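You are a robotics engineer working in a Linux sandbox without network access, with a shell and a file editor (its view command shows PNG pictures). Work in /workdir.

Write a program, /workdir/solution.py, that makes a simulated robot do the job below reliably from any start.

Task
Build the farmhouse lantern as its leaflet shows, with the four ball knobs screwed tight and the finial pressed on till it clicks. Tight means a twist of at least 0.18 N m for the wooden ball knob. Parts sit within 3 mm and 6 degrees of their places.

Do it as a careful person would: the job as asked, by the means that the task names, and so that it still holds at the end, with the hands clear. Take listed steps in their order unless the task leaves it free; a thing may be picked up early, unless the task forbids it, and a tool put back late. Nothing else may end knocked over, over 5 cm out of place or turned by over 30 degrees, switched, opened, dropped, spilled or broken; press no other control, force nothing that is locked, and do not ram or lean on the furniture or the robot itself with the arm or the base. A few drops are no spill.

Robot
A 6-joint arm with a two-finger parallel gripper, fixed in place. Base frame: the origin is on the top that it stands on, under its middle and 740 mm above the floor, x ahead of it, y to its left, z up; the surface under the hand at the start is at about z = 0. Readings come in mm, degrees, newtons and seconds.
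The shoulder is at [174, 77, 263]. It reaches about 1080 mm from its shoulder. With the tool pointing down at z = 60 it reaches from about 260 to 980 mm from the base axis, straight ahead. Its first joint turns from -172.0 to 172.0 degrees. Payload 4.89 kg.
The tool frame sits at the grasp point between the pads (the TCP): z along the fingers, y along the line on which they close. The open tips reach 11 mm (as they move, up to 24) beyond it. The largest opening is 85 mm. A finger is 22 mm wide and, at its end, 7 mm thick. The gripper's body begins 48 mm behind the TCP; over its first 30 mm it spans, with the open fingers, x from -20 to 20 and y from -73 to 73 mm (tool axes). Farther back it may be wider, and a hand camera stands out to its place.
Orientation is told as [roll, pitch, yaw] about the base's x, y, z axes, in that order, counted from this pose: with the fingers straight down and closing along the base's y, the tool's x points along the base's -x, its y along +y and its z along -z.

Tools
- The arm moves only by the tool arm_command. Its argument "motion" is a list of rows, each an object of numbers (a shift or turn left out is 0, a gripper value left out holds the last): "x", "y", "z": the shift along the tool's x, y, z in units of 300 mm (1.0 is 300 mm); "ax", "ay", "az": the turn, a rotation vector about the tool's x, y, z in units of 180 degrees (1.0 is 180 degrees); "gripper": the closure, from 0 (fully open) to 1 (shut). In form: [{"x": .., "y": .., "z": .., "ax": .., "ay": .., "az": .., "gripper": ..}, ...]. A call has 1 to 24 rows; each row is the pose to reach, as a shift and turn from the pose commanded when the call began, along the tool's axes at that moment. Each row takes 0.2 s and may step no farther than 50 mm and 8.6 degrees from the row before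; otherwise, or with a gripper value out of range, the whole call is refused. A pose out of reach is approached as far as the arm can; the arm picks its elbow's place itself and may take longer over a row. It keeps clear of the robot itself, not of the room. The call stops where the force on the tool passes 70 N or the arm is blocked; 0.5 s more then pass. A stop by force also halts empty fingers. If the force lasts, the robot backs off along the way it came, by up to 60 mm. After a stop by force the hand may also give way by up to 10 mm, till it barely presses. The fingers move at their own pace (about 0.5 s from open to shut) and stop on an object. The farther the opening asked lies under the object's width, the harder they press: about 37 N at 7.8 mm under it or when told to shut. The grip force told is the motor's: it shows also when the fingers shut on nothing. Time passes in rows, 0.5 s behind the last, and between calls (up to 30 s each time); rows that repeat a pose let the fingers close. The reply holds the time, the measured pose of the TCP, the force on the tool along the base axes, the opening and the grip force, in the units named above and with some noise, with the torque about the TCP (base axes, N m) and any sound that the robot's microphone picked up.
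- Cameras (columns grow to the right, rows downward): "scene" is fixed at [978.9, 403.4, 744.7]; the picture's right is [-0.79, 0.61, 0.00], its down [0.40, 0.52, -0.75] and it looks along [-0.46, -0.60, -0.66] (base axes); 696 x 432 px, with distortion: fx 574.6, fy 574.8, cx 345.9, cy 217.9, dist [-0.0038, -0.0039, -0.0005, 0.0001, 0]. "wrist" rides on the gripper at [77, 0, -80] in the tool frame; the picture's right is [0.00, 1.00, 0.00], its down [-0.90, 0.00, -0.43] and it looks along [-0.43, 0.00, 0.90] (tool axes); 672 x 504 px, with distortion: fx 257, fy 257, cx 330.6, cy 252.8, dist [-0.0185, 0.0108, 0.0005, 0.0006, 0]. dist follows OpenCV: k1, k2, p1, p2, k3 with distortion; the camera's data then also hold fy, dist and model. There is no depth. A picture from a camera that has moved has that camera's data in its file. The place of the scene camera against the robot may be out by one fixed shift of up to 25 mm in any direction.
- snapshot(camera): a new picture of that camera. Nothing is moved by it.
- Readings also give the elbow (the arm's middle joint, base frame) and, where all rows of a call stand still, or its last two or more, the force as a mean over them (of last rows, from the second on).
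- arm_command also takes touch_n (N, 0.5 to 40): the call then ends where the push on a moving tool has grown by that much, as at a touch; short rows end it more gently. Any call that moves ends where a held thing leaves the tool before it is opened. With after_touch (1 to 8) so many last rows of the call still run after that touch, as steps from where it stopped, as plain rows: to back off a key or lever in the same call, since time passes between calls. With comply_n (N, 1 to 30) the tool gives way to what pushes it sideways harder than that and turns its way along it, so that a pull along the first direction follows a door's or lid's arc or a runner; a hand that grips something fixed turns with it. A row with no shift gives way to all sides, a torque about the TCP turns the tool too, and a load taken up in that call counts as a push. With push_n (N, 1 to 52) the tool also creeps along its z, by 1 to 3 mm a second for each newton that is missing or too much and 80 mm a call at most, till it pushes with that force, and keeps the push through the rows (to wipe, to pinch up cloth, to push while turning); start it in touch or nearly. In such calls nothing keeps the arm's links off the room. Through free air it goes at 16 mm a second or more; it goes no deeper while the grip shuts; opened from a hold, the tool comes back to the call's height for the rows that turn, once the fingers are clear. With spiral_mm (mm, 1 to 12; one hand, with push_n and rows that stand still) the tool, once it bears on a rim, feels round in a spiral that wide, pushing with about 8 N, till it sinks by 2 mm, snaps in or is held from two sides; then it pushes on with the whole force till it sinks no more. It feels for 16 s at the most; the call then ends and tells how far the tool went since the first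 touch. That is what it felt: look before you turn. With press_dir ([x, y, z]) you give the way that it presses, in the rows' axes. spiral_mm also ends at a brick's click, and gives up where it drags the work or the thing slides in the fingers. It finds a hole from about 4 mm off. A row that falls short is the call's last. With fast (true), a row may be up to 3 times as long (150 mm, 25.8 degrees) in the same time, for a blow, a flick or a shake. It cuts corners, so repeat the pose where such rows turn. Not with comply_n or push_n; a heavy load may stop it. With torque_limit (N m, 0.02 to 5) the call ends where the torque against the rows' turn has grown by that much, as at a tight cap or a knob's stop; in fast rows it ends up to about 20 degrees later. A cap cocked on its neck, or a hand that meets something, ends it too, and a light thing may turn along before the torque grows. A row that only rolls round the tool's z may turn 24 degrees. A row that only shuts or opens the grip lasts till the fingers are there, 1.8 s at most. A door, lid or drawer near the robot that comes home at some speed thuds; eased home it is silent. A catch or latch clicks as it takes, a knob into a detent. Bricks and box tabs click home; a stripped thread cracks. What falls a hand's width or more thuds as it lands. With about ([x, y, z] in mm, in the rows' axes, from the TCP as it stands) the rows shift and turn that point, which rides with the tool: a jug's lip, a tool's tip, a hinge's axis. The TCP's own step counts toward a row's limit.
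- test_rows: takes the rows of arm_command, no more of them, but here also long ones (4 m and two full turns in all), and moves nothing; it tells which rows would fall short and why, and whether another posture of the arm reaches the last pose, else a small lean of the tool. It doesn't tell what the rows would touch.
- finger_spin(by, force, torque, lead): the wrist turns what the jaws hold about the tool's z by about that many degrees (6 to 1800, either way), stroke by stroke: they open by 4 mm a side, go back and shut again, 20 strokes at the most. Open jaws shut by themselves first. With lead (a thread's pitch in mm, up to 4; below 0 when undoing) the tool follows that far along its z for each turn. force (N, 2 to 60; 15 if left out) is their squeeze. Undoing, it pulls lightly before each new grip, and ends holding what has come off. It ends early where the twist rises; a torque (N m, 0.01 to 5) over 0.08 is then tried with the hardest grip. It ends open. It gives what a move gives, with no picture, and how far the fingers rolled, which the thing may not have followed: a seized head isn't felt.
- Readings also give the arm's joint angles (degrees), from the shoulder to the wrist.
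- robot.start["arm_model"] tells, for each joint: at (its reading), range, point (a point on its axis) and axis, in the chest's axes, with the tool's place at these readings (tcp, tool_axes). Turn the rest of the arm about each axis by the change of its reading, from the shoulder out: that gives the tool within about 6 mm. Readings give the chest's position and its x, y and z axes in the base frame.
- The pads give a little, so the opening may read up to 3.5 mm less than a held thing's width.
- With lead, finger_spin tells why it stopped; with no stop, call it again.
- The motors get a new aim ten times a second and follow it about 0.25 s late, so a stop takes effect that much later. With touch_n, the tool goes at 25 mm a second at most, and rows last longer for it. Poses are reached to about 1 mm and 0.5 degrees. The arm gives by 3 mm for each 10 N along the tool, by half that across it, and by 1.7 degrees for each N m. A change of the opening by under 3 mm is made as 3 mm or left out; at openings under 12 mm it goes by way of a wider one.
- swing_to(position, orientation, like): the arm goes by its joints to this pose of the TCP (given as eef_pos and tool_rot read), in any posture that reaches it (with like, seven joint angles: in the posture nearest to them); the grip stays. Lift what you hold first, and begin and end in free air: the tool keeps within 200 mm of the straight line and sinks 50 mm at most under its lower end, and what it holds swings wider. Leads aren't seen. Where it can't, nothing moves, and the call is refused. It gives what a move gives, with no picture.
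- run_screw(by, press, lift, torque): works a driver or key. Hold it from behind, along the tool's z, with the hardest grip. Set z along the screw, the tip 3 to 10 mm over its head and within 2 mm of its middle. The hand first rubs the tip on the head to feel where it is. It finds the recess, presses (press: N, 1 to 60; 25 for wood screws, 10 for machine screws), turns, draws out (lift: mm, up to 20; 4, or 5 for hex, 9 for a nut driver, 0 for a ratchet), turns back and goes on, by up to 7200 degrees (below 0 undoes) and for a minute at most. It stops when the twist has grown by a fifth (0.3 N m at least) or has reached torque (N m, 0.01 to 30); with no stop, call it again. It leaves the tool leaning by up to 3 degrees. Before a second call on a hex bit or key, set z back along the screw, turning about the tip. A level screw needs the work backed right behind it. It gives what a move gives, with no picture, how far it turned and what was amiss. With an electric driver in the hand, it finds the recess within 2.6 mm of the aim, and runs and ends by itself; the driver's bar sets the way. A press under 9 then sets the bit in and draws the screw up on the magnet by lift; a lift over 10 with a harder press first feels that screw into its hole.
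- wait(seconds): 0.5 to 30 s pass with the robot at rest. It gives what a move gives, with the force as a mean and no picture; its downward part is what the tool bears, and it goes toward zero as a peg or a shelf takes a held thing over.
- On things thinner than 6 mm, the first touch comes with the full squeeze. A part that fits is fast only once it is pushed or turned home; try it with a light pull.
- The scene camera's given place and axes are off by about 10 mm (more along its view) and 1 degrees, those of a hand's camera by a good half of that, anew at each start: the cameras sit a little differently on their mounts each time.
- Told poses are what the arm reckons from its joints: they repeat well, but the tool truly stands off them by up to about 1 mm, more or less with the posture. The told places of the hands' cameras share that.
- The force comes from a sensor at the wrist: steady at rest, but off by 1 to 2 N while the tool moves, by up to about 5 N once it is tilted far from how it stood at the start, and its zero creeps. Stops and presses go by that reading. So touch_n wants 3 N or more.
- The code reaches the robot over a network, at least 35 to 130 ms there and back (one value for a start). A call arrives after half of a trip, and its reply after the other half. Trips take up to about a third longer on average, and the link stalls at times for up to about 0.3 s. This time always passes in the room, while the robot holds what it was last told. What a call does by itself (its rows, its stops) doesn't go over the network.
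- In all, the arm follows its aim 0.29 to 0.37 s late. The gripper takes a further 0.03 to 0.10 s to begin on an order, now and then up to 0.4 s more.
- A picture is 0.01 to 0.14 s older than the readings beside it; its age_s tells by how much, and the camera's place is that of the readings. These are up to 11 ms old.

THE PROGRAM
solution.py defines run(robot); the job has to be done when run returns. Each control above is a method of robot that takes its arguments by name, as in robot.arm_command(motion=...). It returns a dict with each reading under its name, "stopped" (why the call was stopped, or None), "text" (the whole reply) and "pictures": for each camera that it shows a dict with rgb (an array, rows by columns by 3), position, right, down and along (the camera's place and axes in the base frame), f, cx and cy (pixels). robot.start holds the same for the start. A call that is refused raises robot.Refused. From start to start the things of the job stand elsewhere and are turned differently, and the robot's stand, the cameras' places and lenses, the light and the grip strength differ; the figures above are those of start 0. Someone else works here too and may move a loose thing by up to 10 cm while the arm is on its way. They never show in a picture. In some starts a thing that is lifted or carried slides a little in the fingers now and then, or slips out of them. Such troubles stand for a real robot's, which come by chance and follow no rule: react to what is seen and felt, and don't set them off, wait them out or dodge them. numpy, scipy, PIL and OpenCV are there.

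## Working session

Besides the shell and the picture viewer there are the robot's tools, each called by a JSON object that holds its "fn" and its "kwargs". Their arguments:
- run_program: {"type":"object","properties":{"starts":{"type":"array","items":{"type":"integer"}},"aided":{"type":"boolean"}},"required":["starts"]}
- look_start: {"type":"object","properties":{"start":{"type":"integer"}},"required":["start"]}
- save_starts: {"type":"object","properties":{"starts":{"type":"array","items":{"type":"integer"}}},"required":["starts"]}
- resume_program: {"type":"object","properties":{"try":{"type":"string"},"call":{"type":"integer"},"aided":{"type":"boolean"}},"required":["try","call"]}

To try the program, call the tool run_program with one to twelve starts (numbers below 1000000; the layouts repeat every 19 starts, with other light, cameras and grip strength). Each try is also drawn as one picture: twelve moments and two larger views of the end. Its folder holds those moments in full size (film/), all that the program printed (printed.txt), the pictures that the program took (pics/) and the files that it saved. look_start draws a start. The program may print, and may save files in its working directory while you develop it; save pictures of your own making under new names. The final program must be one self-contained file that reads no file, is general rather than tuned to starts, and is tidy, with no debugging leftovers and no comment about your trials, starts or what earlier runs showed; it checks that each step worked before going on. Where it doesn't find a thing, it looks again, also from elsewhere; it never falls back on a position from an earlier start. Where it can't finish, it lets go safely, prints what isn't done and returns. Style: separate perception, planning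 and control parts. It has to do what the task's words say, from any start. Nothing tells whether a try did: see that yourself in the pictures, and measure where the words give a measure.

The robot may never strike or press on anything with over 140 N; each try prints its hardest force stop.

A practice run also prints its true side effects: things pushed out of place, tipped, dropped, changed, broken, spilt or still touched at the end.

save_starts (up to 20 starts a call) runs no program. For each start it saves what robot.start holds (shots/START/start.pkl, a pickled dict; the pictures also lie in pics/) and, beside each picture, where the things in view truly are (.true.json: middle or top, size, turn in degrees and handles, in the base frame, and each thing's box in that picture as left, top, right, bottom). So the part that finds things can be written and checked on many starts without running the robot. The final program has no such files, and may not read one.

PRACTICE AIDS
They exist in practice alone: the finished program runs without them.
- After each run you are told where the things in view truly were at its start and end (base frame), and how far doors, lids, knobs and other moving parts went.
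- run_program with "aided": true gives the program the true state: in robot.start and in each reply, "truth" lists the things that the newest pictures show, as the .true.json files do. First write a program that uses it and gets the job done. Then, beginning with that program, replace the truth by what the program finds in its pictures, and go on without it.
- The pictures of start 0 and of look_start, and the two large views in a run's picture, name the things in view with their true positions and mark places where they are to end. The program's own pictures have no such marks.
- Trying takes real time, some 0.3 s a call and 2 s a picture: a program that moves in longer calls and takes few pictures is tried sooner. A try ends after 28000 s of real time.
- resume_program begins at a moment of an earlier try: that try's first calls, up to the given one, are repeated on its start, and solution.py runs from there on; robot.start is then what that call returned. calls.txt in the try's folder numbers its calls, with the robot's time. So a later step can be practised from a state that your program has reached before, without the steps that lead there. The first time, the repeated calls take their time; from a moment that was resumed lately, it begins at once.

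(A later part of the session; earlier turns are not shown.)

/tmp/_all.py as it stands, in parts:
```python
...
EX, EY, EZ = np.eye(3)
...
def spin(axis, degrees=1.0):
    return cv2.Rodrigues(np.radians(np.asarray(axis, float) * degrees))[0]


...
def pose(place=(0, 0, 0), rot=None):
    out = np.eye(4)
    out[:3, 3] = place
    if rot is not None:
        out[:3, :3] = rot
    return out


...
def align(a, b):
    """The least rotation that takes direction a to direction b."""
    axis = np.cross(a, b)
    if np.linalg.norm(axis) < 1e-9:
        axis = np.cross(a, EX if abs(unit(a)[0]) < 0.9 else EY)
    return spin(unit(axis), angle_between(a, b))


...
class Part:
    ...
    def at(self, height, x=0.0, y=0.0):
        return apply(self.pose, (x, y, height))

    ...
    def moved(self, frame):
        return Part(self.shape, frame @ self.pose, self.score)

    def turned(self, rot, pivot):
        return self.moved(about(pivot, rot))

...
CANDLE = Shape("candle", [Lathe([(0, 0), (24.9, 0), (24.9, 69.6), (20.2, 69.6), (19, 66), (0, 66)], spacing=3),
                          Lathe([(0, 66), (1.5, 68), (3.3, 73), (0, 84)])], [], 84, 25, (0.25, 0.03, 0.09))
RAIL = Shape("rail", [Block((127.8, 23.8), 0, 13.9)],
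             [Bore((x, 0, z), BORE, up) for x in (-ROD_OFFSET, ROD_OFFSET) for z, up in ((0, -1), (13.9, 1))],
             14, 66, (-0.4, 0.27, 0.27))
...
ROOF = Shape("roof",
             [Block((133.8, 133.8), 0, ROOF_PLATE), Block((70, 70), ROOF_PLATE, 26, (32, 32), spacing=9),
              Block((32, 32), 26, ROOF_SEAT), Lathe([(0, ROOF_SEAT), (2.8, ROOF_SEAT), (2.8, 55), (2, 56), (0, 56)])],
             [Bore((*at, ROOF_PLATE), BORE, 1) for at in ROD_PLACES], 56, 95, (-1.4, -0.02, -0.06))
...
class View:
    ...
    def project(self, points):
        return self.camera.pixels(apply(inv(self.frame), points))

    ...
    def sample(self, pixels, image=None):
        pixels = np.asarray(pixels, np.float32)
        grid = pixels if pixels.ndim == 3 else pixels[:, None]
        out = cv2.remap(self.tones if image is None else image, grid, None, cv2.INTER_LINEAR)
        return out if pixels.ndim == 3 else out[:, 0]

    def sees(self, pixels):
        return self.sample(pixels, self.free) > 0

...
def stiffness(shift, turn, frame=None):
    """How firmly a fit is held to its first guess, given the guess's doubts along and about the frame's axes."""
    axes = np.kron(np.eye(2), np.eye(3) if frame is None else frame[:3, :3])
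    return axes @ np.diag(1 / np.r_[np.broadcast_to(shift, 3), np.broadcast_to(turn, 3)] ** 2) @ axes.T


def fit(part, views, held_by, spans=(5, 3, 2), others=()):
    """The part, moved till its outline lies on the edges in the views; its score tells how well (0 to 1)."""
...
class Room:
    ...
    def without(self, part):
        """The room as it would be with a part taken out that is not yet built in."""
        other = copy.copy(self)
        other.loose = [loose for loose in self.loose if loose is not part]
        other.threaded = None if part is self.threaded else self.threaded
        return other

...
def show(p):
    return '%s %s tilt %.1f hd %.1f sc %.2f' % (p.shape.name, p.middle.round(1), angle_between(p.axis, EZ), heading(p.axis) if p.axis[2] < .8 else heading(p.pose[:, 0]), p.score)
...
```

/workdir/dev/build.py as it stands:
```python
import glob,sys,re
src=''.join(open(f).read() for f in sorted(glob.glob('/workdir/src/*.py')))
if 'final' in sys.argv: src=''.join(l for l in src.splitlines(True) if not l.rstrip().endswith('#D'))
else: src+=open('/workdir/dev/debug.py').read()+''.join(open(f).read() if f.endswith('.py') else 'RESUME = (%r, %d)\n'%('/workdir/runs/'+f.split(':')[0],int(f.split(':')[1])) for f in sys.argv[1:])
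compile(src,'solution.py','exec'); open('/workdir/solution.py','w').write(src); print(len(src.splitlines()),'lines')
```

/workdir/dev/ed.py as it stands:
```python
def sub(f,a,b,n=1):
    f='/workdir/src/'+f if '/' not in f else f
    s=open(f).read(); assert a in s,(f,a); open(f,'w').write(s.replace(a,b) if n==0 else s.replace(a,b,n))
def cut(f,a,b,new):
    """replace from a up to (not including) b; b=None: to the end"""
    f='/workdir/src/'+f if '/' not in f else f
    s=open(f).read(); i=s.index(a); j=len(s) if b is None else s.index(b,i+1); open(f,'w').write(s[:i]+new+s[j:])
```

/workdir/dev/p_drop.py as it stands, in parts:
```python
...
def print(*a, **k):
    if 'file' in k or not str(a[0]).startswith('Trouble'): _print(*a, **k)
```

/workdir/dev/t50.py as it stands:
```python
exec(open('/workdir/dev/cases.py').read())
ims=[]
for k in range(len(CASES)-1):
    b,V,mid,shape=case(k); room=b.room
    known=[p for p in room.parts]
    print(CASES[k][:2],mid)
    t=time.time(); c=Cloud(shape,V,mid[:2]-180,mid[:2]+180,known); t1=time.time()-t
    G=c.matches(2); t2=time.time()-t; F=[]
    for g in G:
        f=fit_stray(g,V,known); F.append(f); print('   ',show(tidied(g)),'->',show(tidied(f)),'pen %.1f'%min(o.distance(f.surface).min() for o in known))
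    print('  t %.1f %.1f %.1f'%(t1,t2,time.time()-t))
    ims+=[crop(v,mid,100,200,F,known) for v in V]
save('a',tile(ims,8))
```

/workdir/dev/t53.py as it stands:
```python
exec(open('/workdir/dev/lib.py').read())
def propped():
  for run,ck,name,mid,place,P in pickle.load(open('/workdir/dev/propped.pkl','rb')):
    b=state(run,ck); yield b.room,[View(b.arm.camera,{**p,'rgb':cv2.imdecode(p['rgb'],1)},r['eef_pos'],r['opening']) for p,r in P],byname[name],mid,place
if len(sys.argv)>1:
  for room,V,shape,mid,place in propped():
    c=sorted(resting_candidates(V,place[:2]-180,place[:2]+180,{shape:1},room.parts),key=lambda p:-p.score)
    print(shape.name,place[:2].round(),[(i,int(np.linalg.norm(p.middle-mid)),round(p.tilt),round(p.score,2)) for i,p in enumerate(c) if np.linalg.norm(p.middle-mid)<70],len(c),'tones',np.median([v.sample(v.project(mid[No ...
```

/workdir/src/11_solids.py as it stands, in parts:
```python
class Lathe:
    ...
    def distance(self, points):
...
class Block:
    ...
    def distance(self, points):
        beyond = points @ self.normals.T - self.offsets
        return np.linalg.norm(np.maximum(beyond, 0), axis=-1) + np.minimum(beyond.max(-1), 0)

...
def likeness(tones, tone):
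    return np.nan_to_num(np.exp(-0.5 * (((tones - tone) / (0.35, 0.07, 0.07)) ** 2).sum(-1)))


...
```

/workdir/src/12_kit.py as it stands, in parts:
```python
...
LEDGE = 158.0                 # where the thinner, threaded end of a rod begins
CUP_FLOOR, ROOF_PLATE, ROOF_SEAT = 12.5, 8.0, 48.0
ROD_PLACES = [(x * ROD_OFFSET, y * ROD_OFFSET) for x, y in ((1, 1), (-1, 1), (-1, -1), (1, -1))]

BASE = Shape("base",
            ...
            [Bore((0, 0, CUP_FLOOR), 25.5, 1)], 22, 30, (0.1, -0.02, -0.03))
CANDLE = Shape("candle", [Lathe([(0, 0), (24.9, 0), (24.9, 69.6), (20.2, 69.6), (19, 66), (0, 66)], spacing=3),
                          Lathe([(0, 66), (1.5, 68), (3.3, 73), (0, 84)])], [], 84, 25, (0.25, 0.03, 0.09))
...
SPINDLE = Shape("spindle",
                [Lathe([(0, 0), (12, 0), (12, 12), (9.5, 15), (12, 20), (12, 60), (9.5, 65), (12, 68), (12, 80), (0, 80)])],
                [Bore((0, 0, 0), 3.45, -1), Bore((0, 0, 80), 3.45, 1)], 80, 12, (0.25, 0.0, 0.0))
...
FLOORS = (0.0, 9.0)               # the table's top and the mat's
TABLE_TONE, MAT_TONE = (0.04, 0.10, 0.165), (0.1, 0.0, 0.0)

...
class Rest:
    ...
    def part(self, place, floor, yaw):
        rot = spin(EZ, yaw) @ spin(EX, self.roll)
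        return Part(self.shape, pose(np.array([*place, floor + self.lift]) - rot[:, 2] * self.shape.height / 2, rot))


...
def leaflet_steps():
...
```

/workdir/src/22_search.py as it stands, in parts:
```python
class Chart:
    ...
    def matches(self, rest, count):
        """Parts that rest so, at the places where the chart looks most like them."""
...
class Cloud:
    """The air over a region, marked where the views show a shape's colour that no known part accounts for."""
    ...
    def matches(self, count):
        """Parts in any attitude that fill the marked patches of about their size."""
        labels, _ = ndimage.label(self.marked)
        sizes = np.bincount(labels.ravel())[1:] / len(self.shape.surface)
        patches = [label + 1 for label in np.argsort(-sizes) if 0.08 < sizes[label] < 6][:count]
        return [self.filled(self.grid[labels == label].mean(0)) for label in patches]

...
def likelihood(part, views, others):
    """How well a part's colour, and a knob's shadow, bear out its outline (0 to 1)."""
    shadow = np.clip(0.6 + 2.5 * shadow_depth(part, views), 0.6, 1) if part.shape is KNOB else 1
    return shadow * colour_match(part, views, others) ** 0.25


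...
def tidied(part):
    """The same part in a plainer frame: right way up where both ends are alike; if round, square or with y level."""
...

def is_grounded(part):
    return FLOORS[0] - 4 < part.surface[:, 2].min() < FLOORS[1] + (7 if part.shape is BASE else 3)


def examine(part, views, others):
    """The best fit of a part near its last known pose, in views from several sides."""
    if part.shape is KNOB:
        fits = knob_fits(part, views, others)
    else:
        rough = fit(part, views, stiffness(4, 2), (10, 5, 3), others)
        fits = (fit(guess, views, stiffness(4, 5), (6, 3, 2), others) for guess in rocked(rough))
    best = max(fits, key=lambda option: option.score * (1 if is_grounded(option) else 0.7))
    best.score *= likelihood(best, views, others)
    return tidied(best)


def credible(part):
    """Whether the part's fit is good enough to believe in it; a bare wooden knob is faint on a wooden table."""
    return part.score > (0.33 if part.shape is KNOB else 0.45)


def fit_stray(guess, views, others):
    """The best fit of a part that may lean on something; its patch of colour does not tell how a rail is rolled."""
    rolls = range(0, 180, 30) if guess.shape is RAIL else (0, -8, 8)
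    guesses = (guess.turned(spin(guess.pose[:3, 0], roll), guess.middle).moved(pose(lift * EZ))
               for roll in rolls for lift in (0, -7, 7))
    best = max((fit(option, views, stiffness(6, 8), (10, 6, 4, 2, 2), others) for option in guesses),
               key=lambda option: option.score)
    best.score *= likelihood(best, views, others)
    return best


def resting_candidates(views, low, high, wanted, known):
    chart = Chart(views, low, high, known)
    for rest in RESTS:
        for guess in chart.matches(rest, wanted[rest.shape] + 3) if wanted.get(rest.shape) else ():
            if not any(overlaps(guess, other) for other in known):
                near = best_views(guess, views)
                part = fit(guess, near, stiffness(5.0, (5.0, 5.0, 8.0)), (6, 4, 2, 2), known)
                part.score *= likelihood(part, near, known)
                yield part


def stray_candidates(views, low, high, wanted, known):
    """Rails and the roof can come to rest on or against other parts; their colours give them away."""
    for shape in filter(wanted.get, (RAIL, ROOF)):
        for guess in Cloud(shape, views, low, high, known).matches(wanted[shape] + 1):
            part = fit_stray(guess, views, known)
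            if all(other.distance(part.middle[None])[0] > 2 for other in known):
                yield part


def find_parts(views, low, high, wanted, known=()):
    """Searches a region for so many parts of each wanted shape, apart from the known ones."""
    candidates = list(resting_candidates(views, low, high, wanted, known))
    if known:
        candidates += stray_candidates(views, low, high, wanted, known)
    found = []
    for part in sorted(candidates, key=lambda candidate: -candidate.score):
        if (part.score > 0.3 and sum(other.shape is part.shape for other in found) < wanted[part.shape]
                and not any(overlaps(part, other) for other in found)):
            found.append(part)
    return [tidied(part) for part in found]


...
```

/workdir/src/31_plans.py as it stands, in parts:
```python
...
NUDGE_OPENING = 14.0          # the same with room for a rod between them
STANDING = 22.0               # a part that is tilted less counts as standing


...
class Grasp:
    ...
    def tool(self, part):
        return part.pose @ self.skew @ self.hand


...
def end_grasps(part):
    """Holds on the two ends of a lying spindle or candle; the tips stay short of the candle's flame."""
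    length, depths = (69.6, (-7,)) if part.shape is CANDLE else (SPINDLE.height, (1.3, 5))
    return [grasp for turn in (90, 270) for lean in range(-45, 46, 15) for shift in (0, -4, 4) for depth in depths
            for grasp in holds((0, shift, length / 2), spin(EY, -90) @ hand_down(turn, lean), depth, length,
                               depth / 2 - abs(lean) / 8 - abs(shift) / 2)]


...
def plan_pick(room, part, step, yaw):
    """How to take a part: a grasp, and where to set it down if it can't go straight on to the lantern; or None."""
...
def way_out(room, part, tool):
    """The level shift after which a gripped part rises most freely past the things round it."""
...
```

View /workdir/v/a.png

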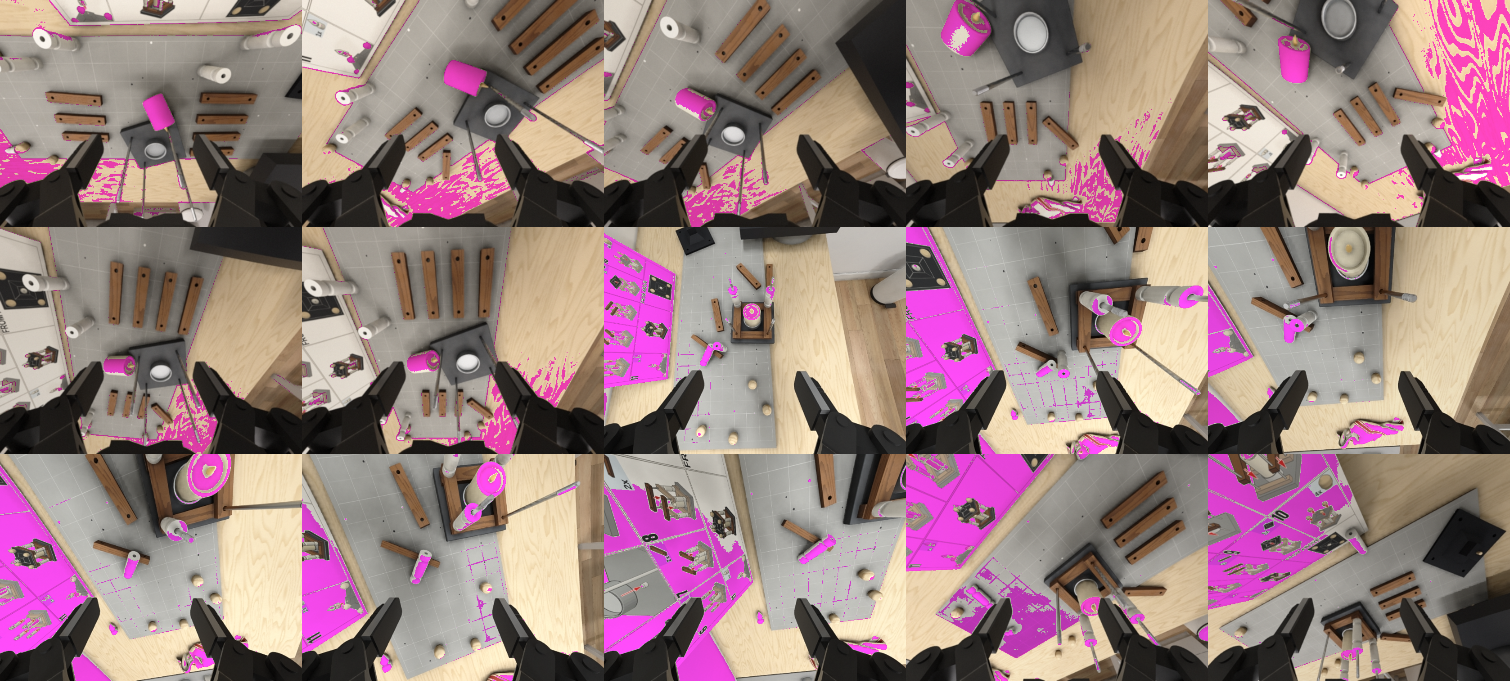

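```bash
cd /workdir; export OMP_NUM_THREADS=1 OPENBLAS_NUM_THREADS=1; cat > /tmp/e1.py <<'E'
exec(open('/workdir/dev/ed.py').read())
cut('22_search.py','def fit_stray(','def resting_candidates','''def fit_stray(guess, views, others):
    """The best fit of a part that may lean on something; its patch of colour tells little of how it is turned."""
    def best_of(guesses, spans):
        return max((fit(option, views, stiffness(8, 12), spans, others) for option in guesses), key=lambda option: option.score)

    if guess.shape in (RAIL, ROOF):
        rolls = range(0, 180, 30) if guess.shape is RAIL else (0, -8, 8)
        turns = [spin(guess.pose[:3, 0], roll) for roll in rolls]
    else:
        turns = [align(guess.axis, spin(EZ, yaw) @ spin(EY, tilt) @ EZ) for yaw in range(0, 360, 30) for tilt in (40, 75)]
    best = best_of((guess.turned(turn, guess.middle).moved(pose(lift * EZ)) for turn in turns for lift in (-6, 4)), (12, 7, 3))
    if guess.shape is not ROOF:
        along, flip = best.pose[:3, 0 if guess.shape is RAIL else 2], spin(best.pose[:3, 1], 180)
        ways = [best, best.turned(flip, best.at(35))] if guess.shape is CANDLE else [best]
        best = best_of((way.moved(pose(shift * along)) for way in ways for shift in (0, -10, 10, -20, 20)), (10, 6, 3, 2))
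    best.score *= likelihood(best, views, others)
    return best


''')
sub('22_search.py','''        patches = [label + 1 for label in np.argsort(-sizes) if 0.08 < sizes[label] < 6][:count]''','''        patches = [label + 1 for label in np.argsort(abs(np.log(sizes / 0.6))) if 0.1 < sizes[label] < 3][:count]''')
E
python /tmp/e1.py; cat > dev/t54.py <<'E'
exec(open('/workdir/dev/t53.py').read())
for room,V,shape,mid,place in propped():
    t=time.time(); c=Cloud(shape,V,place[:2]-180,place[:2]+180,room.parts)
    F=[tidied(fit_stray(g,V,room.parts)) for g in c.matches(3)]
    print(shape.name,place[:2].round(),[(int(np.linalg.norm(g.middle-mid)),round(g.tilt),round(g.score,2)) for g in F],'%.0fs'%(time.time()-t))
E
python dev/t54.py > /tmp/o2 & python dev/t50.py | grep -v "  t "; wait; cat /tmp/o2
```

```text
('032_start1', 393) [ 223. -158.   22.]
    rail [ 226.7 -156.1   16.7] tilt 56.3 hd 85.9 sc 0.00 -> rail [ 222.9 -154.6   21.9] tilt 39.3 hd 88.6 sc 0.57 pen -4.6
('032_start2', 1013) [ 505. -179.   48.]
    rail [ 663.6 -298.4   13.4] tilt 79.3 hd -151.1 sc 0.00 -> rail [ 660.4 -292.5   16.2] tilt 0.3 hd 120.7 sc 0.76 pen 95.2
    rail [ 505.9 -176.9   33.3] tilt 87.5 hd 70.1 sc 0.00 -> rail [ 504.3 -179.2   48.3] tilt 32.5 hd -16.9 sc 0.76 pen -1.0
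('032_start9', 329) [ 348. -265.   53.]
    rail [ 343.8 -266.6   57.5] tilt 89.8 hd -88.4 sc 0.00 -> rail [ 349.1 -265.5   53.5] tilt 36.5 hd -177.2 sc 0.62 pen 1.2
('032_start16', 222) [ 540. -298.   29.]
    rail [ 537.5 -300.    26.6] tilt 77.1 hd 36.9 sc 0.00 -> rail [ 535.6 -298.5   29.5] tilt 15.6 hd 127.8 sc 0.86 pen -6.7
('032_start10', 79) [ 492. -229.   38.]
    rail [ 494.3 -229.8   38.1] tilt 89.9 hd 64.2 sc 0.00 -> rail [ 491.2 -229.1   38.6] tilt 1.5 hd 152.9 sc 0.76 pen 0.5
('032_start7', 175) [ 437. -230.   39.]
    rail [ 433.6 -229.1   46.6] tilt 82.5 hd -84.6 sc 0.00 -> rail [ 436.  -230.9   38.7] tilt 2.3 hd -175.1 sc 0.83 pen 0.1
('032_start13', 546) [ 424. -302.   81.]
    roof [ 421.5 -299.    72.8] tilt 79.2 hd -83.8 sc 0.00 -> roof [ 423.4 -302.3   80.9] tilt 71.6 hd -83.8 sc 0.71 pen -0.3
candle [ 436. -360.] [(1, 66, 0.67)] 5s
candle [ 457. -314.] [(0, 66, 0.65)] 6s
candle [ 310. -245.] [(13, 115, 0.61)] 6s
candle [ 526. -166.] [(13, 113, 0.57)] 8s
candle [ 540. -260.] [(14, 113, 0.58), (347, 90, 0.1)] 11s
candle [ 280. -260.] [(14, 114, 0.48)] 7s
candle [ 310. -245.] [(13, 114, 0.55)] 7s
spindle [ 502. -239.] [(0, 60, 0.81)] 4s
spindle [ 449. -301.] [(35, 27, 0.34), (306, 38, 0.26), (184, 55, 0.06)] 14s
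spindle [ 571. -193.] [(0, 60, 0.83)] 4s
spindle [ 545. -292.] [(212, 28, 0.28), (176, 79, 0.21), (0, 60, 0.79)] 9s
spindle [ 540. -260.] [(0, 60, 0.81), (184, 40, 0.18), (127, 36, 0.18)] 10s
spindle [ 540. -480.] [(0, 60, 0.81), (314, 61, 0.38), (247, 34, 0.26)] 10s
spindle [ 429. -370.] [(351, 88, 0.07), (422, 77, 0.08), (423, 78, 0.08)] 13s
spindle [ 280. -480.] [(121, 68, 0.28), (0, 45, 0.64), (120, 73, 0.28)] 10s
```

```bash
cd /workdir; export OMP_NUM_THREADS=1 OPENBLAS_NUM_THREADS=1; cat > /tmp/t.py <<'E'
exec(open('/workdir/dev/t53.py').read())
true=None
for room,V,shape,mid,place in propped():
    if shape is not CANDLE: break
    if true is None: true=fit_stray(Cloud(shape,V,place[:2]-180,place[:2]+180,room.parts).matches(1)[0],V,room.parts)
    fl=true.turned(spin(true.pose[:3,1],180),true.at(35))
    for p in (true,fl):
        f=fit(p,V,stiffness(8,12),(6,3,2),room.parts)
        print('%.2f'%f.score,[v.sample(v.project(f.at(75)[None]))[0,1:].round(2).tolist() for v in V if v.sees(v.project(f.at(75)[None]))[0]])
E
python /tmp/t.py | sed 's/0000[0-9]*//g;s/9999[0-9]*/9/g'
```

```text
0.67 [[0.129, 0.28], [0.0, 0.039], [0.129, 0.28], [0.14, 0.319]]
0.62 [[0.029, 0.05], [0.059, 0.159], [0.009, 0.05], [0.029, 0.09]]
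0.65 [[0.14, 0.289], [0.009, 0.07], [0.079, 0.18], [0.119, 0.28]]
0.63 [[0.029, 0.09], [0.039, 0.129], [0.05, 0.059], [-0.0, 0.039]]
0.59 [[0.14, 0.34], [0.119, 0.31], [0.14, 0.36], [0.119, 0.31]]
0.62 [[0.019, 0.09], [0.039, 0.109], [0.019, 0.079], [0.039, 0.109]]
0.53 [[0.129, 0.36], [0.129, 0.289], [0.14, 0.34]]
0.57 [[-0.0, 0.029], [0.029, 0.079], [0.019, 0.07], [0.019, 0.059]]
0.52 [[0.15, 0.34], [0.119, 0.319], [0.109, 0.259], [0.129, 0.31]]
0.58 [[0.0, 0.059], [0.059, 0.1], [0.009, 0.059], [0.019, 0.079]]
0.49 [[0.119, 0.33], [0.15, 0.349], [0.09, 0.2], [0.15, 0.34]]
0.51 [[0.029, 0.09], [0.009, 0.07]]
0.54 [[0.119, 0.34], [0.129, 0.36], [0.119, 0.289], [0.1, 0.27]]
0.56 [[0.019, 0.09], [-0.009, 0.029], [0.039, 0.119], [0.029, 0.09]]
```

```bash
cd /workdir; export OMP_NUM_THREADS=1 OPENBLAS_NUM_THREADS=1; cat > /tmp/e1.py <<'E'
exec(open('/workdir/dev/ed.py').read())
sub('22_search.py','''        along, flip = best.pose[:3, 0 if guess.shape is RAIL else 2], spin(best.pose[:3, 1], 180)
        ways = [best, best.turned(flip, best.at(35))] if guess.shape is CANDLE else [best]
        best = best_of((way.moved(pose(shift * along)) for way in ways for shift in (0, -10, 10, -20, 20)), (10, 6, 3, 2))
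''','''        along = best.pose[:3, 0 if guess.shape is RAIL else 2]
        best = best_of((best.moved(pose(shift * along)) for shift in (0, -10, 10, -20, 20)), (10, 6, 3, 2))
''')
sub('22_search.py','''def is_grounded(part):''','''def flame_first(candle, views):
    """A lying candle's outline is nearly the same either way round; the colour of its flame tells which it is."""
    def glow(part):
        return sum(likeness(view.sample(view.project(part.at(FLAME)[None])), FLAME_TONE)[0] for view in views)

    return max(candle, candle.turned(spin(candle.pose[:3, 1], 180), candle.at(WAX / 2)), key=glow)


def is_grounded(part):''')
sub('22_search.py','''        rough = fit(part, views, stiffness(4, 2), (10, 5, 3), others)
''','''        rough = fit(part, views, stiffness(4, 2), (10, 5, 3), others)
        if part.shape is CANDLE and part.tilt > STANDING:
            rough = flame_first(rough, views)
''')
sub('22_search.py','''    """Rails and the roof can come to rest on or against other parts; their colours give them away."""
    for shape in filter(wanted.get, (RAIL, ROOF)):
        for guess in Cloud(shape, views, low, high, known).matches(wanted[shape] + 1):''','''    """The larger parts can come to rest on or against other things; their colours give them away."""
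    for shape in filter(wanted.get, (RAIL, ROOF, CANDLE, SPINDLE)):
        for guess in Cloud(shape, views, low, high, known).matches(wanted[shape] + 2):''')
sub('22_search.py','''        candidates += stray_candidates(views, low, high, wanted, known)
''','''        plain = {part.shape for part in candidates if part.score > 0.65 and wanted[part.shape] == 1}
        candidates += stray_candidates(views, low, high, {shape: wanted[shape] for shape in wanted.keys() - plain}, known)
''')
sub('31_plans.py','''STANDING = 22.0               # a part that is tilted less counts as standing
''','')
sub('31_plans.py','(69.6, (-7,))','(WAX, (-7,))')
sub('12_kit.py','''TABLE_TONE, MAT_TONE = (0.04, 0.10, 0.165), (0.1, 0.0, 0.0)''','''TABLE_TONE, MAT_TONE, FLAME_TONE = (0.04, 0.10, 0.165), (0.1, 0.0, 0.0), (0.1, 0.13, 0.32)
STANDING = 22.0                   # a part that is tilted less counts as standing''')
sub('12_kit.py','''CUP_FLOOR, ROOF_PLATE, ROOF_SEAT = 12.5, 8.0, 48.0
''','''CUP_FLOOR, ROOF_PLATE, ROOF_SEAT = 12.5, 8.0, 48.0
WAX, FLAME = 69.6, 75.0       # heights of the candle's rim and of its flame's middle
''')
sub('12_kit.py','(24.9, 69.6), (20.2, 69.6)','(24.9, WAX), (20.2, WAX)')
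E
python /tmp/e1.py; cat > dev/t54.py <<'E'
exec(open('/workdir/dev/t53.py').read())
for room,V,shape,mid,place in propped():
    t=time.time(); F=[p for p in find_parts(V,place[:2]-180,place[:2]+180,{shape:1},room.parts) if credible(p)]
    F=[examine(p,V,room.parts) for p in F]
    print(shape.name,place[:2].round(),[(int(np.linalg.norm(g.middle-mid)),round(g.tilt),round(g.score,2)) for g in F],'%.0fs'%(time.time()-t),end=' ')
    for p in F:
        room.loose=[o for o in room.loose if o.distance(p.surface).min()>-5]+[p]
        plan=plan_pick(room,p,leaflet_steps()[len(room.built)],0); print(plan and (plan[0].tool(p)[:3,2],plan[0].width,show(plan[1]),way_out(room.without(p),p,plan[0].tool(p))),end='')
    print()
E
python dev/t54.py; grep -n "tone\b" src/11_solids.py | head -5;  python - <<'E'
exec(open('/workdir/dev/t53.py').read())
for room,V,shape,mid,place in list(propped())[:1]:
    p=examine(find_parts(V,place[:2]-180,place[:2]+180,{shape:1},room.parts)[0],V,room.parts); print([v.sample(v.project(p.at(75)[None]))[0] for v in V])
E
```

```text
candle [ 436. -360.] [(1, 66, 0.67)] 8s (array([-0.32,  0.62, -0.72]), 50, 'candle [ 451.5 -372.5   33.9] tilt 90.0 hd 180.0 sc 0.00', array([0., 0., 0.]))
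candle [ 457. -314.] [(0, 66, 0.65)] 8s (array([-0.32,  0.62, -0.72]), 50, 'candle [ 451.5 -372.5   33.9] tilt 90.0 hd 180.0 sc 0.00', array([0., 0., 0.]))
candle [ 310. -245.] [(1, 65, 0.57)] 9s (array([-0.25,  0.48, -0.84]), 50, 'candle [ 451.5 -372.5   33.9] tilt 90.0 hd 180.0 sc 0.00', array([0., 0., 0.]))
candle [ 526. -166.] [(1, 65, 0.52)] 11s (array([-0.24,  0.48, -0.85]), 50, 'candle [ 451.5 -372.5   33.9] tilt 90.0 hd 180.0 sc 0.00', array([0., 0., 0.]))
candle [ 540. -260.] [(1, 65, 0.52)] 13s (array([-0.24,  0.48, -0.84]), 50, 'candle [ 451.5 -372.5   33.9] tilt 90.0 hd 180.0 sc 0.00', array([0., 0., 0.]))
candle [ 280. -260.] [(1, 66, 0.47)] 9s (array([-0.24,  0.48, -0.85]), 50, 'candle [ 451.5 -372.5   33.9] tilt 90.0 hd 180.0 sc 0.00', array([0., 0., 0.]))
candle [ 310. -245.] [(0, 66, 0.52)] 9s (array([-0.24,  0.47, -0.85]), 50, 'candle [ 451.5 -372.5   33.9] tilt 90.0 hd 180.0 sc 0.00', array([0., 0., 0.]))
spindle [ 502. -239.] [(0, 60, 0.81)] 6s (array([-0.03,  0.02, -1.  ]), 24, 'spindle [ 675.5 -371.    49. ] tilt 0.0 hd -120.0 sc 0.00', array([0., 0., 0.]))
spindle [ 449. -301.] [] 13s 
spindle [ 571. -193.] [(0, 60, 0.83)] 7s (array([-0.03,  0.02, -1.  ]), 24, 'spindle [ 675.5 -371.    49. ] tilt 0.0 hd -120.0 sc 0.00', array([0., 0., 0.]))
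spindle [ 545. -292.] [(0, 60, 0.79)] 12s (array([-0.03,  0.02, -1.  ]), 24, 'spindle [ 600.5 -371.    49. ] tilt 0.0 hd -150.0 sc 0.00', array([0., 0., 0.]))
spindle [ 540. -260.] [(0, 60, 0.81)] 11s (array([-0.03,  0.02, -1.  ]), 24, 'spindle [ 600.5 -371.    49. ] tilt 0.0 hd -150.0 sc 0.00', array([0., 0., 0.]))
spindle [ 540. -480.] [(0, 60, 0.81)] 11s (array([-0.03,  0.02, -1.  ]), 24, 'spindle [ 600.5 -371.    49. ] tilt 0.0 hd -150.0 sc 0.00', array([0., 0., 0.]))
spindle [ 429. -370.] [] 15s 
spindle [ 280. -480.] [(0, 45, 0.65)] 12s (array([ 0.  ,  0.04, -1.  ]), 24, 'spindle [ 351. -421.   49.] tilt 0.0 hd -30.0 sc 0.00', array([0., 0., 0.]))
105:def likeness(tones, tone):
106:    return np.nan_to_num(np.exp(-0.5 * (((tones - tone) / (0.35, 0.07, 0.07)) ** 2).sum(-1)))
116:    tone: tuple               # as View.tones gives it
124:        return likeness(tones, self.tone)
139:        super().__init__("assembly", parts, [], self.surface[:, 2].max(), parts[0].shape.radius, parts[0].shape.tone)
[array([0.07, 0.13, 0.28], dtype=float32), array([0.4 , 0.  , 0.04], dtype=float32), array([0.1 , 0.13, 0.28], dtype=float32), array([0.12, 0.14, 0.32], dtype=float32)]
```

```bash
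cd /workdir; export OMP_NUM_THREADS=1 OPENBLAS_NUM_THREADS=1; python dev/build.py dev/p_drop.py; rm -f runs/034_start{2,3,10}/calls.pkl
```

```text
2406 lines
```

{"fn": "run_program", "kwargs": {"starts": [0,4,5,6,8,11,12,14], "aided": true}}

```text
start 0: the program ran to its end; ended at 2401 s after 1948 calls; force stops 0; side effects: none; picture: runs/035_start0/film.png
truly, at the start (base frame, mm): slate lantern base middle [479.0, -76.0, 94.0], turned 58.0 degrees; candle cup middle [508.0, -412.0, 20.0], turned 176.0 degrees; flameless candle middle [517.0, -325.0, 51.0], turned 79.0 degrees; lantern rail middle [273.0, -157.0, 16.0], turned -178.0 degrees; lantern rail middle [654.0, -97.0, 14.0], turned 131.0 degrees; lantern rail middle [273.0, -214.0, 16.0], turned -179.0 degrees; lantern rail middle [797.0, -130.0, 16.0], turned -34.0 degrees; white spindle middle [297.0, -357.0, 49.0], turned -62.0 degrees; white spindle middle [676.0, -453.0, 49.0], turned -10.0 degrees; white spindle middle [225.0, -419.0, 49.0], turned 126.0 degrees; white spindle middle [571.0, -433.0, 49.0], turned -51.0 degrees; lantern rail middle [285.0, -258.0, 16.0], turned 175.0 degrees; lantern rail middle [643.0, -270.0, 16.0], turned 176.0 degrees; lantern rail middle [78.0, -277.0, 16.0], turned -153.0 degrees; lantern rail middle [643.0, -327.0, 16.0], turned 175.0 degrees; lantern roof middle [106.0, -432.0, 37.0], turned 109.0 degrees
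truly, at the end (base frame, mm): slate lantern base middle [479.0, -76.0, 94.0], turned 58.0 degrees; candle cup middle [478.0, -79.0, 38.0], turned 175.0 degrees; flameless candle middle [478.0, -77.0, 81.0], turned 85.0 degrees; lantern rail middle [452.0, -115.0, 144.0], turned 148.0 degrees; lantern rail middle [436.0, -53.0, 33.0], turned 59.0 degrees; lantern rail middle [436.0, -46.0, 154.0], turned -122.0 degrees; lantern rail middle [505.0, -35.0, 46.0], turned -32.0 degrees; white spindle middle [463.0, -6.0, 91.0], turned -63.0 degrees; white spindle middle [409.0, -92.0, 96.0], turned -12.0 degrees; white spindle middle [547.0, -60.0, 94.0], turned 115.0 degrees; white spindle middle [495.0, -144.0, 99.0], turned 159.0 degrees; lantern rail middle [505.0, -30.0, 139.0], turned 148.0 degrees; lantern rail middle [521.0, -105.0, 35.0], turned -122.0 degrees; lantern rail middle [522.0, -98.0, 157.0], turned -122.0 degrees; lantern rail middle [452.0, -120.0, 50.0], turned -32.0 degrees; lantern roof middle [354.0, -264.0, 35.0], turned 131.0 degrees
Stopped because the roof does not stay as it is set down. Not done: roof, knob, knob, knob, knob, finial.

start 4: the program ran to its end; ended at 1980 s after 1016 calls; force stops 0; side effects: none; picture: runs/035_start4/film.png
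truly, at the start (base frame, mm): slate lantern base middle [437.0, -246.0, 98.0], turned -180.0 degrees; candle cup middle [482.0, -401.0, 20.0], turned -180.0 degrees; flameless candle middle [392.0, -401.0, 51.0], turned -180.0 degrees; lantern rail middle [286.0, -122.0, 16.0], turned 39.0 degrees; lantern rail middle [756.0, -172.0, 16.0], turned -3.0 degrees; lantern rail middle [274.0, -216.0, 16.0], turned 5.0 degrees; lantern rail middle [622.0, -217.0, 16.0], turned 177.0 degrees; white spindle middle [322.0, -435.0, 49.0], turned -54.0 degrees; white spindle middle [552.0, -442.0, 49.0], turned -51.0 degrees; white spindle middle [228.0, -455.0, 49.0], turned 74.0 degrees; white spindle middle [653.0, -450.0, 49.0], turned 111.0 degrees; lantern rail middle [97.0, -318.0, 16.0], turned -16.0 degrees; lantern rail middle [622.0, -274.0, 16.0], turned 176.0 degrees; lantern rail middle [247.0, -371.0, 16.0], turned 177.0 degrees; lantern rail middle [662.0, -357.0, 16.0], turned -137.0 degrees; lantern roof middle [84.0, -439.0, 37.0], turned 90.0 degrees
truly, at the end (base frame, mm): slate lantern base middle [436.0, -245.0, 98.0], turned -179.0 degrees; candle cup middle [436.0, -245.0, 42.0], turned -179.0 degrees; flameless candle middle [436.0, -246.0, 85.0], turned 3.0 degrees; lantern rail middle [436.0, -295.0, 160.0], turned 0.0 degrees; lantern rail middle [386.0, -245.0, 146.0], turned -89.0 degrees; lantern rail middle [386.0, -246.0, 52.0], turned 91.0 degrees; lantern rail middle [435.0, -196.0, 38.0], turned -179.0 degrees; white spindle middle [385.0, -195.0, 99.0], turned -51.0 degrees; white spindle middle [486.0, -195.0, 99.0], turned 85.0 degrees; white spindle middle [486.0, -294.0, 99.0], turned 117.0 degrees; lantern rail middle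 [435.0, -196.0, 160.0], turned 1.0 degrees; lantern rail middle [436.0, -296.0, 38.0], turned -179.0 degrees; lantern rail middle [486.0, -245.0, 146.0], turned 91.0 degrees; lantern rail middle [486.0, -245.0, 52.0], turned -89.0 degrees; lantern roof middle [436.0, -246.0, 195.0], turned 91.0 degrees; wooden ball knob middle [385.0, -196.0, 190.0], turned -24.0 degrees
The lantern is built.

start 5: the program ran to its end; ended at 1509 s after 931 calls; force stops 0; side effects: none; picture: runs/035_start5/film.png
truly, at the start (base frame, mm): slate lantern base middle [429.0, -255.0, 98.0], turned -180.0 degrees; candle cup middle [685.0, -431.0, 20.0], turned -88.0 degrees; flameless candle middle [406.0, -425.0, 51.0], turned 149.0 degrees; lantern rail middle [261.0, -116.0, 13.0], turned 18.0 degrees; lantern rail middle [592.0, -51.0, 7.0], turned -85.0 degrees; lantern rail middle [244.0, -227.0, 16.0], turned -179.0 degrees; lantern rail middle [711.0, -48.0, 7.0], turned 36.0 degrees; white spindle middle [290.0, -401.0, 49.0], turned 5.0 degrees; white spindle middle [527.0, -401.0, 49.0], turned 164.0 degrees; white spindle middle [225.0, -330.0, 49.0], turned -55.0 degrees; white spindle middle [588.0, -459.0, 49.0], turned 86.0 degrees; lantern rail middle [244.0, -284.0, 16.0], turned -180.0 degrees; lantern rail middle [614.0, -283.0, 16.0], turned 176.0 degrees; lantern rail middle [169.0, -388.0, 16.0], turned -87.0 degrees; lantern rail middle [614.0, -340.0, 16.0], turned 175.0 degrees; lantern roof middle [-13.0, -360.0, 36.0], turned 113.0 degrees
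truly, at the end (base frame, mm): slate lantern base middle [429.0, -255.0, 98.0], turned -180.0 degrees; candle cup middle [429.0, -255.0, 42.0], turned -88.0 degrees; flameless candle middle [429.0, -255.0, 85.0], turned -99.0 degrees; lantern rail middle [430.0, -305.0, 160.0], turned -1.0 degrees; lantern rail middle [379.0, -255.0, 52.0], turned -89.0 degrees; lantern rail middle [379.0, -254.0, 146.0], turned -90.0 degrees; lantern rail middle [479.0, -255.0, 52.0], turned 90.0 degrees; white spindle middle [479.0, -305.0, 99.0], turned 5.0 degrees; white spindle middle [379.0, -205.0, 99.0], turned 164.0 degrees; white spindle middle [379.0, -305.0, 99.0], turned -44.0 degrees; white spindle middle [479.0, -205.0, 99.0], turned 86.0 degrees; lantern rail middle [479.0, -255.0, 146.0], turned 90.0 degrees; lantern rail middle [429.0, -205.0, 38.0], turned -180.0 degrees; lantern rail middle [429.0, -204.0, 160.0], turned 0.0 degrees; lantern rail middle [429.0, -305.0, 38.0], turned 180.0 degrees; lantern roof middle [382.0, -372.0, 81.0], turned 62.0 degrees
Stopped because the hand can't get at the roof. Not done: roof, knob, knob, knob, knob, finial.

start 6: the program ran to its end; ended at 660 s after 491 calls; force stops 0; side effects: none; picture: runs/035_start6/film.png
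truly, at the start (base frame, mm): slate lantern base middle [494.0, -127.0, 96.0], turned -9.0 degrees; candle cup middle [524.0, -409.0, 20.0], turned -180.0 degrees; flameless candle middle [439.0, -452.0, 51.0], turned 83.0 degrees; lantern rail middle [356.0, -133.0, 16.0], turned -84.0 degrees; lantern rail middle [664.0, -169.0, 16.0], turned 178.0 degrees; lantern rail middle [294.0, -227.0, 16.0], turned -179.0 degrees; lantern rail middle [684.0, -70.0, 7.0], turned -4.0 degrees; white spindle middle [438.0, -372.0, 49.0], turned 178.0 degrees; white spindle middle [740.0, -436.0, 49.0], turned 57.0 degrees; white spindle middle [261.0, -464.0, 49.0], turned -71.0 degrees; white spindle middle [607.0, -407.0, 49.0], turned 89.0 degrees; lantern rail middle [294.0, -284.0, 16.0], turned -180.0 degrees; lantern rail middle [622.0, -262.0, 16.0], turned -168.0 degrees; lantern rail middle [308.0, -372.0, 16.0], turned -88.0 degrees; lantern rail middle [664.0, -340.0, 16.0], turned 175.0 degrees; lantern roof middle [109.0, -385.0, 37.0], turned 87.0 degrees
truly, at the end (base frame, mm): slate lantern base middle [494.0, -127.0, 96.0], turned -9.0 degrees; candle cup middle [494.0, -130.0, 40.0], turned -159.0 degrees; flameless candle middle [495.0, -128.0, 83.0], turned 23.0 degrees; lantern rail middle [543.0, -137.0, 36.0], turned -99.0 degrees; lantern rail middle [501.0, -80.0, 48.0], turned 172.0 degrees; lantern rail middle [486.0, -179.0, 52.0], turned 171.0 degrees; lantern rail middle [445.0, -122.0, 36.0], turned 81.0 degrees; white spindle middle [452.0, -71.0, 94.0], turned -176.0 degrees; white spindle middle [436.0, -169.0, 99.0], turned 63.0 degrees; white spindle middle [535.0, -184.0, 100.0], turned -65.0 degrees; white spindle middle [501.0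, -395.0, 49.0], turned 116.0 degrees; lantern rail middle [294.0, -284.0, 16.0], turned -180.0 degrees; lantern rail middle [622.0, -262.0, 16.0], turned -168.0 degrees; lantern rail middle [308.0, -372.0, 16.0], turned -88.0 degrees; lantern rail middle [664.0, -340.0, 16.0], turned 175.0 degrees; lantern roof middle [109.0, -385.0, 37.0], turned 87.0 degrees
Stopped because the arm was stopped: it was hindered. Not done: spindle, rail, rail, rail, rail, roof, knob, knob, knob, knob, finial.

start 8: the program ran to its end; ended at 2628 s after 2141 calls; force stops 0; side effects: none; picture: runs/035_start8/film.png
truly, at the start (base frame, mm): slate lantern base middle [434.0, -116.0, 95.0], turned -74.0 degrees; candle cup middle [475.0, -410.0, 20.0], turned -180.0 degrees; flameless candle middle [382.0, -431.0, 51.0], turned 51.0 degrees; lantern rail middle [252.0, -132.0, 16.0], turned 77.0 degrees; lantern rail middle [764.0, -146.0, 16.0], turned 107.0 degrees; lantern rail middle [245.0, -227.0, 16.0], turned -179.0 degrees; lantern rail middle [694.0, -143.0, 16.0], turned -97.0 degrees; white spindle middle [314.0, -400.0, 49.0], turned -98.0 degrees; white spindle middle [473.0, -283.0, 49.0], turned -175.0 degrees; white spindle middle [230.0, -395.0, 49.0], turned -151.0 degrees; white spindle middle [354.0, -307.0, 49.0], turned 123.0 degrees; lantern rail middle [245.0, -284.0, 16.0], turned -180.0 degrees; lantern rail middle [615.0, -284.0, 16.0], turned 176.0 degrees; lantern rail middle [245.0, -341.0, 16.0], turned 179.0 degrees; lantern rail middle [615.0, -341.0, 16.0], turned 175.0 degrees; lantern roof middle [23.0, -363.0, 37.0], turned -4.0 degrees
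truly, at the end (base frame, mm): slate lantern base middle [434.0, -116.0, 95.0], turned -75.0 degrees; candle cup middle [434.0, -121.0, 39.0], turned 151.0 degrees; flameless candle middle [435.0, -117.0, 82.0], turned -15.0 degrees; lantern rail middle [447.0, -159.0, 161.0], turned 15.0 degrees; lantern rail middle [483.0, -99.0, 142.0], turned 106.0 degrees; lantern rail middle [421.0, -64.0, 153.0], turned -164.0 degrees; lantern rail middle [447.0, -168.0, 39.0], turned -165.0 degrees; white spindle middle [372.0, -82.0, 94.0], turned -96.0 degrees; white spindle middle [496.0, -150.0, 99.0], turned 20.0 degrees; white spindle middle [398.0, -177.0, 101.0], turned 176.0 degrees; white spindle middle [469.0, -55.0, 91.0], turned 123.0 degrees; lantern rail middle [421.0, -72.0, 32.0], turned -165.0 degrees; lantern rail middle [386.0, -132.0, 50.0], turned 105.0 degrees; lantern rail middle [386.0, -126.0, 144.0], turned 105.0 degrees; lantern rail middle [482.0, -106.0, 48.0], turned 106.0 degrees; lantern roof middle [488.0, -301.0, 35.0], turned 16.0 degrees
Stopped because the roof does not stay as it is set down. Not done: roof, knob, knob, knob, knob, finial.

start 11: the program ran to its end; ended at 1697 s after 1062 calls; force stops 0; side effects: none; picture: runs/035_start11/film.png
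truly, at the start (base frame, mm): slate lantern base middle [380.0, -250.0, 98.0], turned -179.0 degrees; candle cup middle [453.0, -444.0, 20.0], turned 95.0 degrees; flameless candle middle [317.0, -421.0, 51.0], turned 137.0 degrees; lantern rail middle [268.0, -83.0, 12.0], turned 128.0 degrees; lantern rail middle [542.0, -177.0, 16.0], turned 24.0 degrees; lantern rail middle [173.0, -118.0, 15.0], turned -91.0 degrees; lantern rail middle [721.0, -139.0, 16.0], turned -107.0 degrees; white spindle middle [448.0, -359.0, 49.0], turned 165.0 degrees; white spindle middle [392.0, -402.0, 49.0], turned -76.0 degrees; white spindle middle [100.0, -515.0, 12.0], turned -1.0 degrees; white spindle middle [583.0, -412.0, 49.0], turned -179.0 degrees; lantern rail middle [196.0, -282.0, 16.0], turned -179.0 degrees; lantern rail middle [566.0, -276.0, 16.0], turned 177.0 degrees; lantern rail middle [197.0, -463.0, 16.0], turned -178.0 degrees; lantern rail middle [567.0, -333.0, 16.0], turned 176.0 degrees; lantern roof middle [43.0, -330.0, 37.0], turned -178.0 degrees
truly, at the end (base frame, mm): slate lantern base middle [380.0, -250.0, 98.0], turned -179.0 degrees; candle cup middle [381.0, -251.0, 42.0], turned 111.0 degrees; flameless candle middle [381.0, -251.0, 85.0], turned 64.0 degrees; lantern rail middle [330.0, -251.0, 146.0], turned 91.0 degrees; lantern rail middle [380.0, -201.0, 38.0], turned 1.0 degrees; lantern rail middle [173.0, -118.0, 15.0], turned -91.0 degrees; lantern rail middle [430.0, -250.0, 52.0], turned -89.0 degrees; white spindle middle [330.0, -301.0, 99.0], turned 156.0 degrees; white spindle middle [430.0, -200.0, 99.0], turned -75.0 degrees; white spindle middle [430.0, -300.0, 99.0], turned -18.0 degrees; white spindle middle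 [330.0, -201.0, 99.0], turned 140.0 degrees; lantern rail middle [381.0, -301.0, 38.0], turned -179.0 degrees; lantern rail middle [431.0, -250.0, 146.0], turned 91.0 degrees; lantern rail middle [331.0, -252.0, 52.0], turned -89.0 degrees; lantern rail middle [380.0, -201.0, 160.0], turned -179.0 degrees; lantern roof middle [43.0, -330.0, 37.0], turned -178.0 degrees
Stopped because the hand can't get at the rail. Not done: rail, roof, knob, knob, knob, knob, finial.

start 12: the program ran to its end; ended at 4123 s after 2930 calls; force stops 0; side effects: lantern knob on the floor; picture: runs/035_start12/film.png
truly, at the start (base frame, mm): slate lantern base middle [423.0, -101.0, 95.0], turned 121.0 degrees; candle cup middle [474.0, -410.0, 20.0], turned -180.0 degrees; flameless candle middle [353.0, -431.0, 51.0], turned 106.0 degrees; lantern rail middle [244.0, -170.0, 16.0], turned -178.0 degrees; lantern rail middle [614.0, -170.0, 16.0], turned 178.0 degrees; lantern rail middle [244.0, -227.0, 16.0], turned -179.0 degrees; lantern rail middle [763.0, -199.0, 16.0], turned 170.0 degrees; white spindle middle [266.0, -392.0, 49.0], turned -143.0 degrees; white spindle middle [373.0, -364.0, 49.0], turned 96.0 degrees; white spindle middle [241.0, -466.0, 49.0], turned 179.0 degrees; white spindle middle [672.0, -437.0, 49.0], turned 109.0 degrees; lantern rail middle [244.0, -284.0, 16.0], turned -180.0 degrees; lantern rail middle [614.0, -284.0, 16.0], turned 176.0 degrees; lantern rail middle [244.0, -341.0, 16.0], turned 179.0 degrees; lantern rail middle [614.0, -341.0, 16.0], turned 175.0 degrees; lantern roof middle [47.0, -345.0, 37.0], turned -140.0 degrees
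truly, at the end (base frame, mm): slate lantern base middle [423.0, -96.0, 95.0], turned 119.0 degrees; candle cup middle [424.0, -99.0, 39.0], turned -166.0 degrees; flameless candle middle [423.0, -95.0, 82.0], turned 109.0 degrees; lantern rail middle [447.0, -135.0, 160.0], turned -151.0 degrees; lantern rail middle [400.0, -56.0, 32.0], turned -151.0 degrees; lantern rail middle [398.0, -48.0, 153.0], turned -151.0 degrees; lantern rail middle [467.0, -68.0, 141.0], turned 119.0 degrees; white spindle middle [443.0, -27.0, 91.0], turned -174.0 degrees; white spindle middle [404.0, -164.0, 100.0], turned 33.0 degrees; white spindle middle [491.0, -115.0, 98.0], turned 109.0 degrees; lantern rail middle [448.0, -143.0, 38.0], turned -151.0 degrees; lantern rail middle [381.0, -122.0, 50.0], turned 119.0 degrees; lantern rail middle [468.0, -75.0, 48.0], turned 119.0 degrees; lantern roof middle [422.0, -88.0, 191.0], turned -151.0 degrees; wooden ball knob middle [403.0, -157.0, 191.0], turned -7.0 degrees; wooden ball knob middle [354.0, -70.0, 184.0], turned -95.0 degrees
Stopped because no knob was found. Not done: knob, finial.

start 14: the program ran to its end; ended at 2431 s after 1204 calls; force stops 0; side effects: none; picture: runs/035_start14/film.png
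truly, at the start (base frame, mm): slate lantern base middle [367.0, -249.0, 98.0], turned 73.0 degrees; candle cup middle [452.0, -391.0, 20.0], turned -93.0 degrees; flameless candle middle [334.0, -410.0, 51.0], turned -180.0 degrees; lantern rail middle [218.0, -136.0, 16.0], turned -87.0 degrees; lantern rail middle [564.0, -170.0, 16.0], turned 178.0 degrees; lantern rail middle [194.0, -227.0, 16.0], turned -179.0 degrees; lantern rail middle [564.0, -227.0, 16.0], turned 177.0 degrees; white spindle middle [244.0, -457.0, 49.0], turned 22.0 degrees; white spindle middle [513.0, -463.0, 49.0], turned 69.0 degrees; white spindle middle [103.0, -269.0, 49.0], turned -179.0 degrees; white spindle middle [564.0, -463.0, 49.0], turned 81.0 degrees; lantern rail middle [194.0, -284.0, 16.0], turned -180.0 degrees; lantern rail middle [564.0, -284.0, 16.0], turned 176.0 degrees; lantern rail middle [194.0, -341.0, 16.0], turned 179.0 degrees; lantern rail middle [562.0, -361.0, 16.0], turned -18.0 degrees; lantern roof middle [-46.0, -379.0, 37.0], turned 123.0 degrees
truly, at the end (base frame, mm): slate lantern base middle [366.0, -247.0, 98.0], turned 72.0 degrees; candle cup middle [367.0, -248.0, 42.0], turned -96.0 degrees; flameless candle middle [367.0, -248.0, 85.0], turned -103.0 degrees; lantern rail middle [319.0, -232.0, 160.0], turned -108.0 degrees; lantern rail middle [350.0, -295.0, 52.0], turned 162.0 degrees; lantern rail middle [414.0, -263.0, 160.0], turned -108.0 degrees; lantern rail middle [414.0, -263.0, 38.0], turned -109.0 degrees; white spindle middle [334.0, -185.0, 99.0], turned 66.0 degrees; white spindle middle [429.0, -215.0, 99.0], turned 178.0 degrees; white spindle middle [398.0, -310.0, 99.0], turned 79.0 degrees; lantern rail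 middle [351.0, -295.0, 146.0], turned 162.0 degrees; lantern rail middle [318.0, -232.0, 38.0], turned -108.0 degrees; lantern rail middle [381.0, -200.0, 146.0], turned 162.0 degrees; lantern rail middle [382.0, -200.0, 52.0], turned -18.0 degrees; lantern roof middle [366.0, -247.0, 195.0], turned 162.0 degrees; wooden ball knob middle [429.0, -215.0, 190.0], turned 160.0 degrees
The lantern is built.
```

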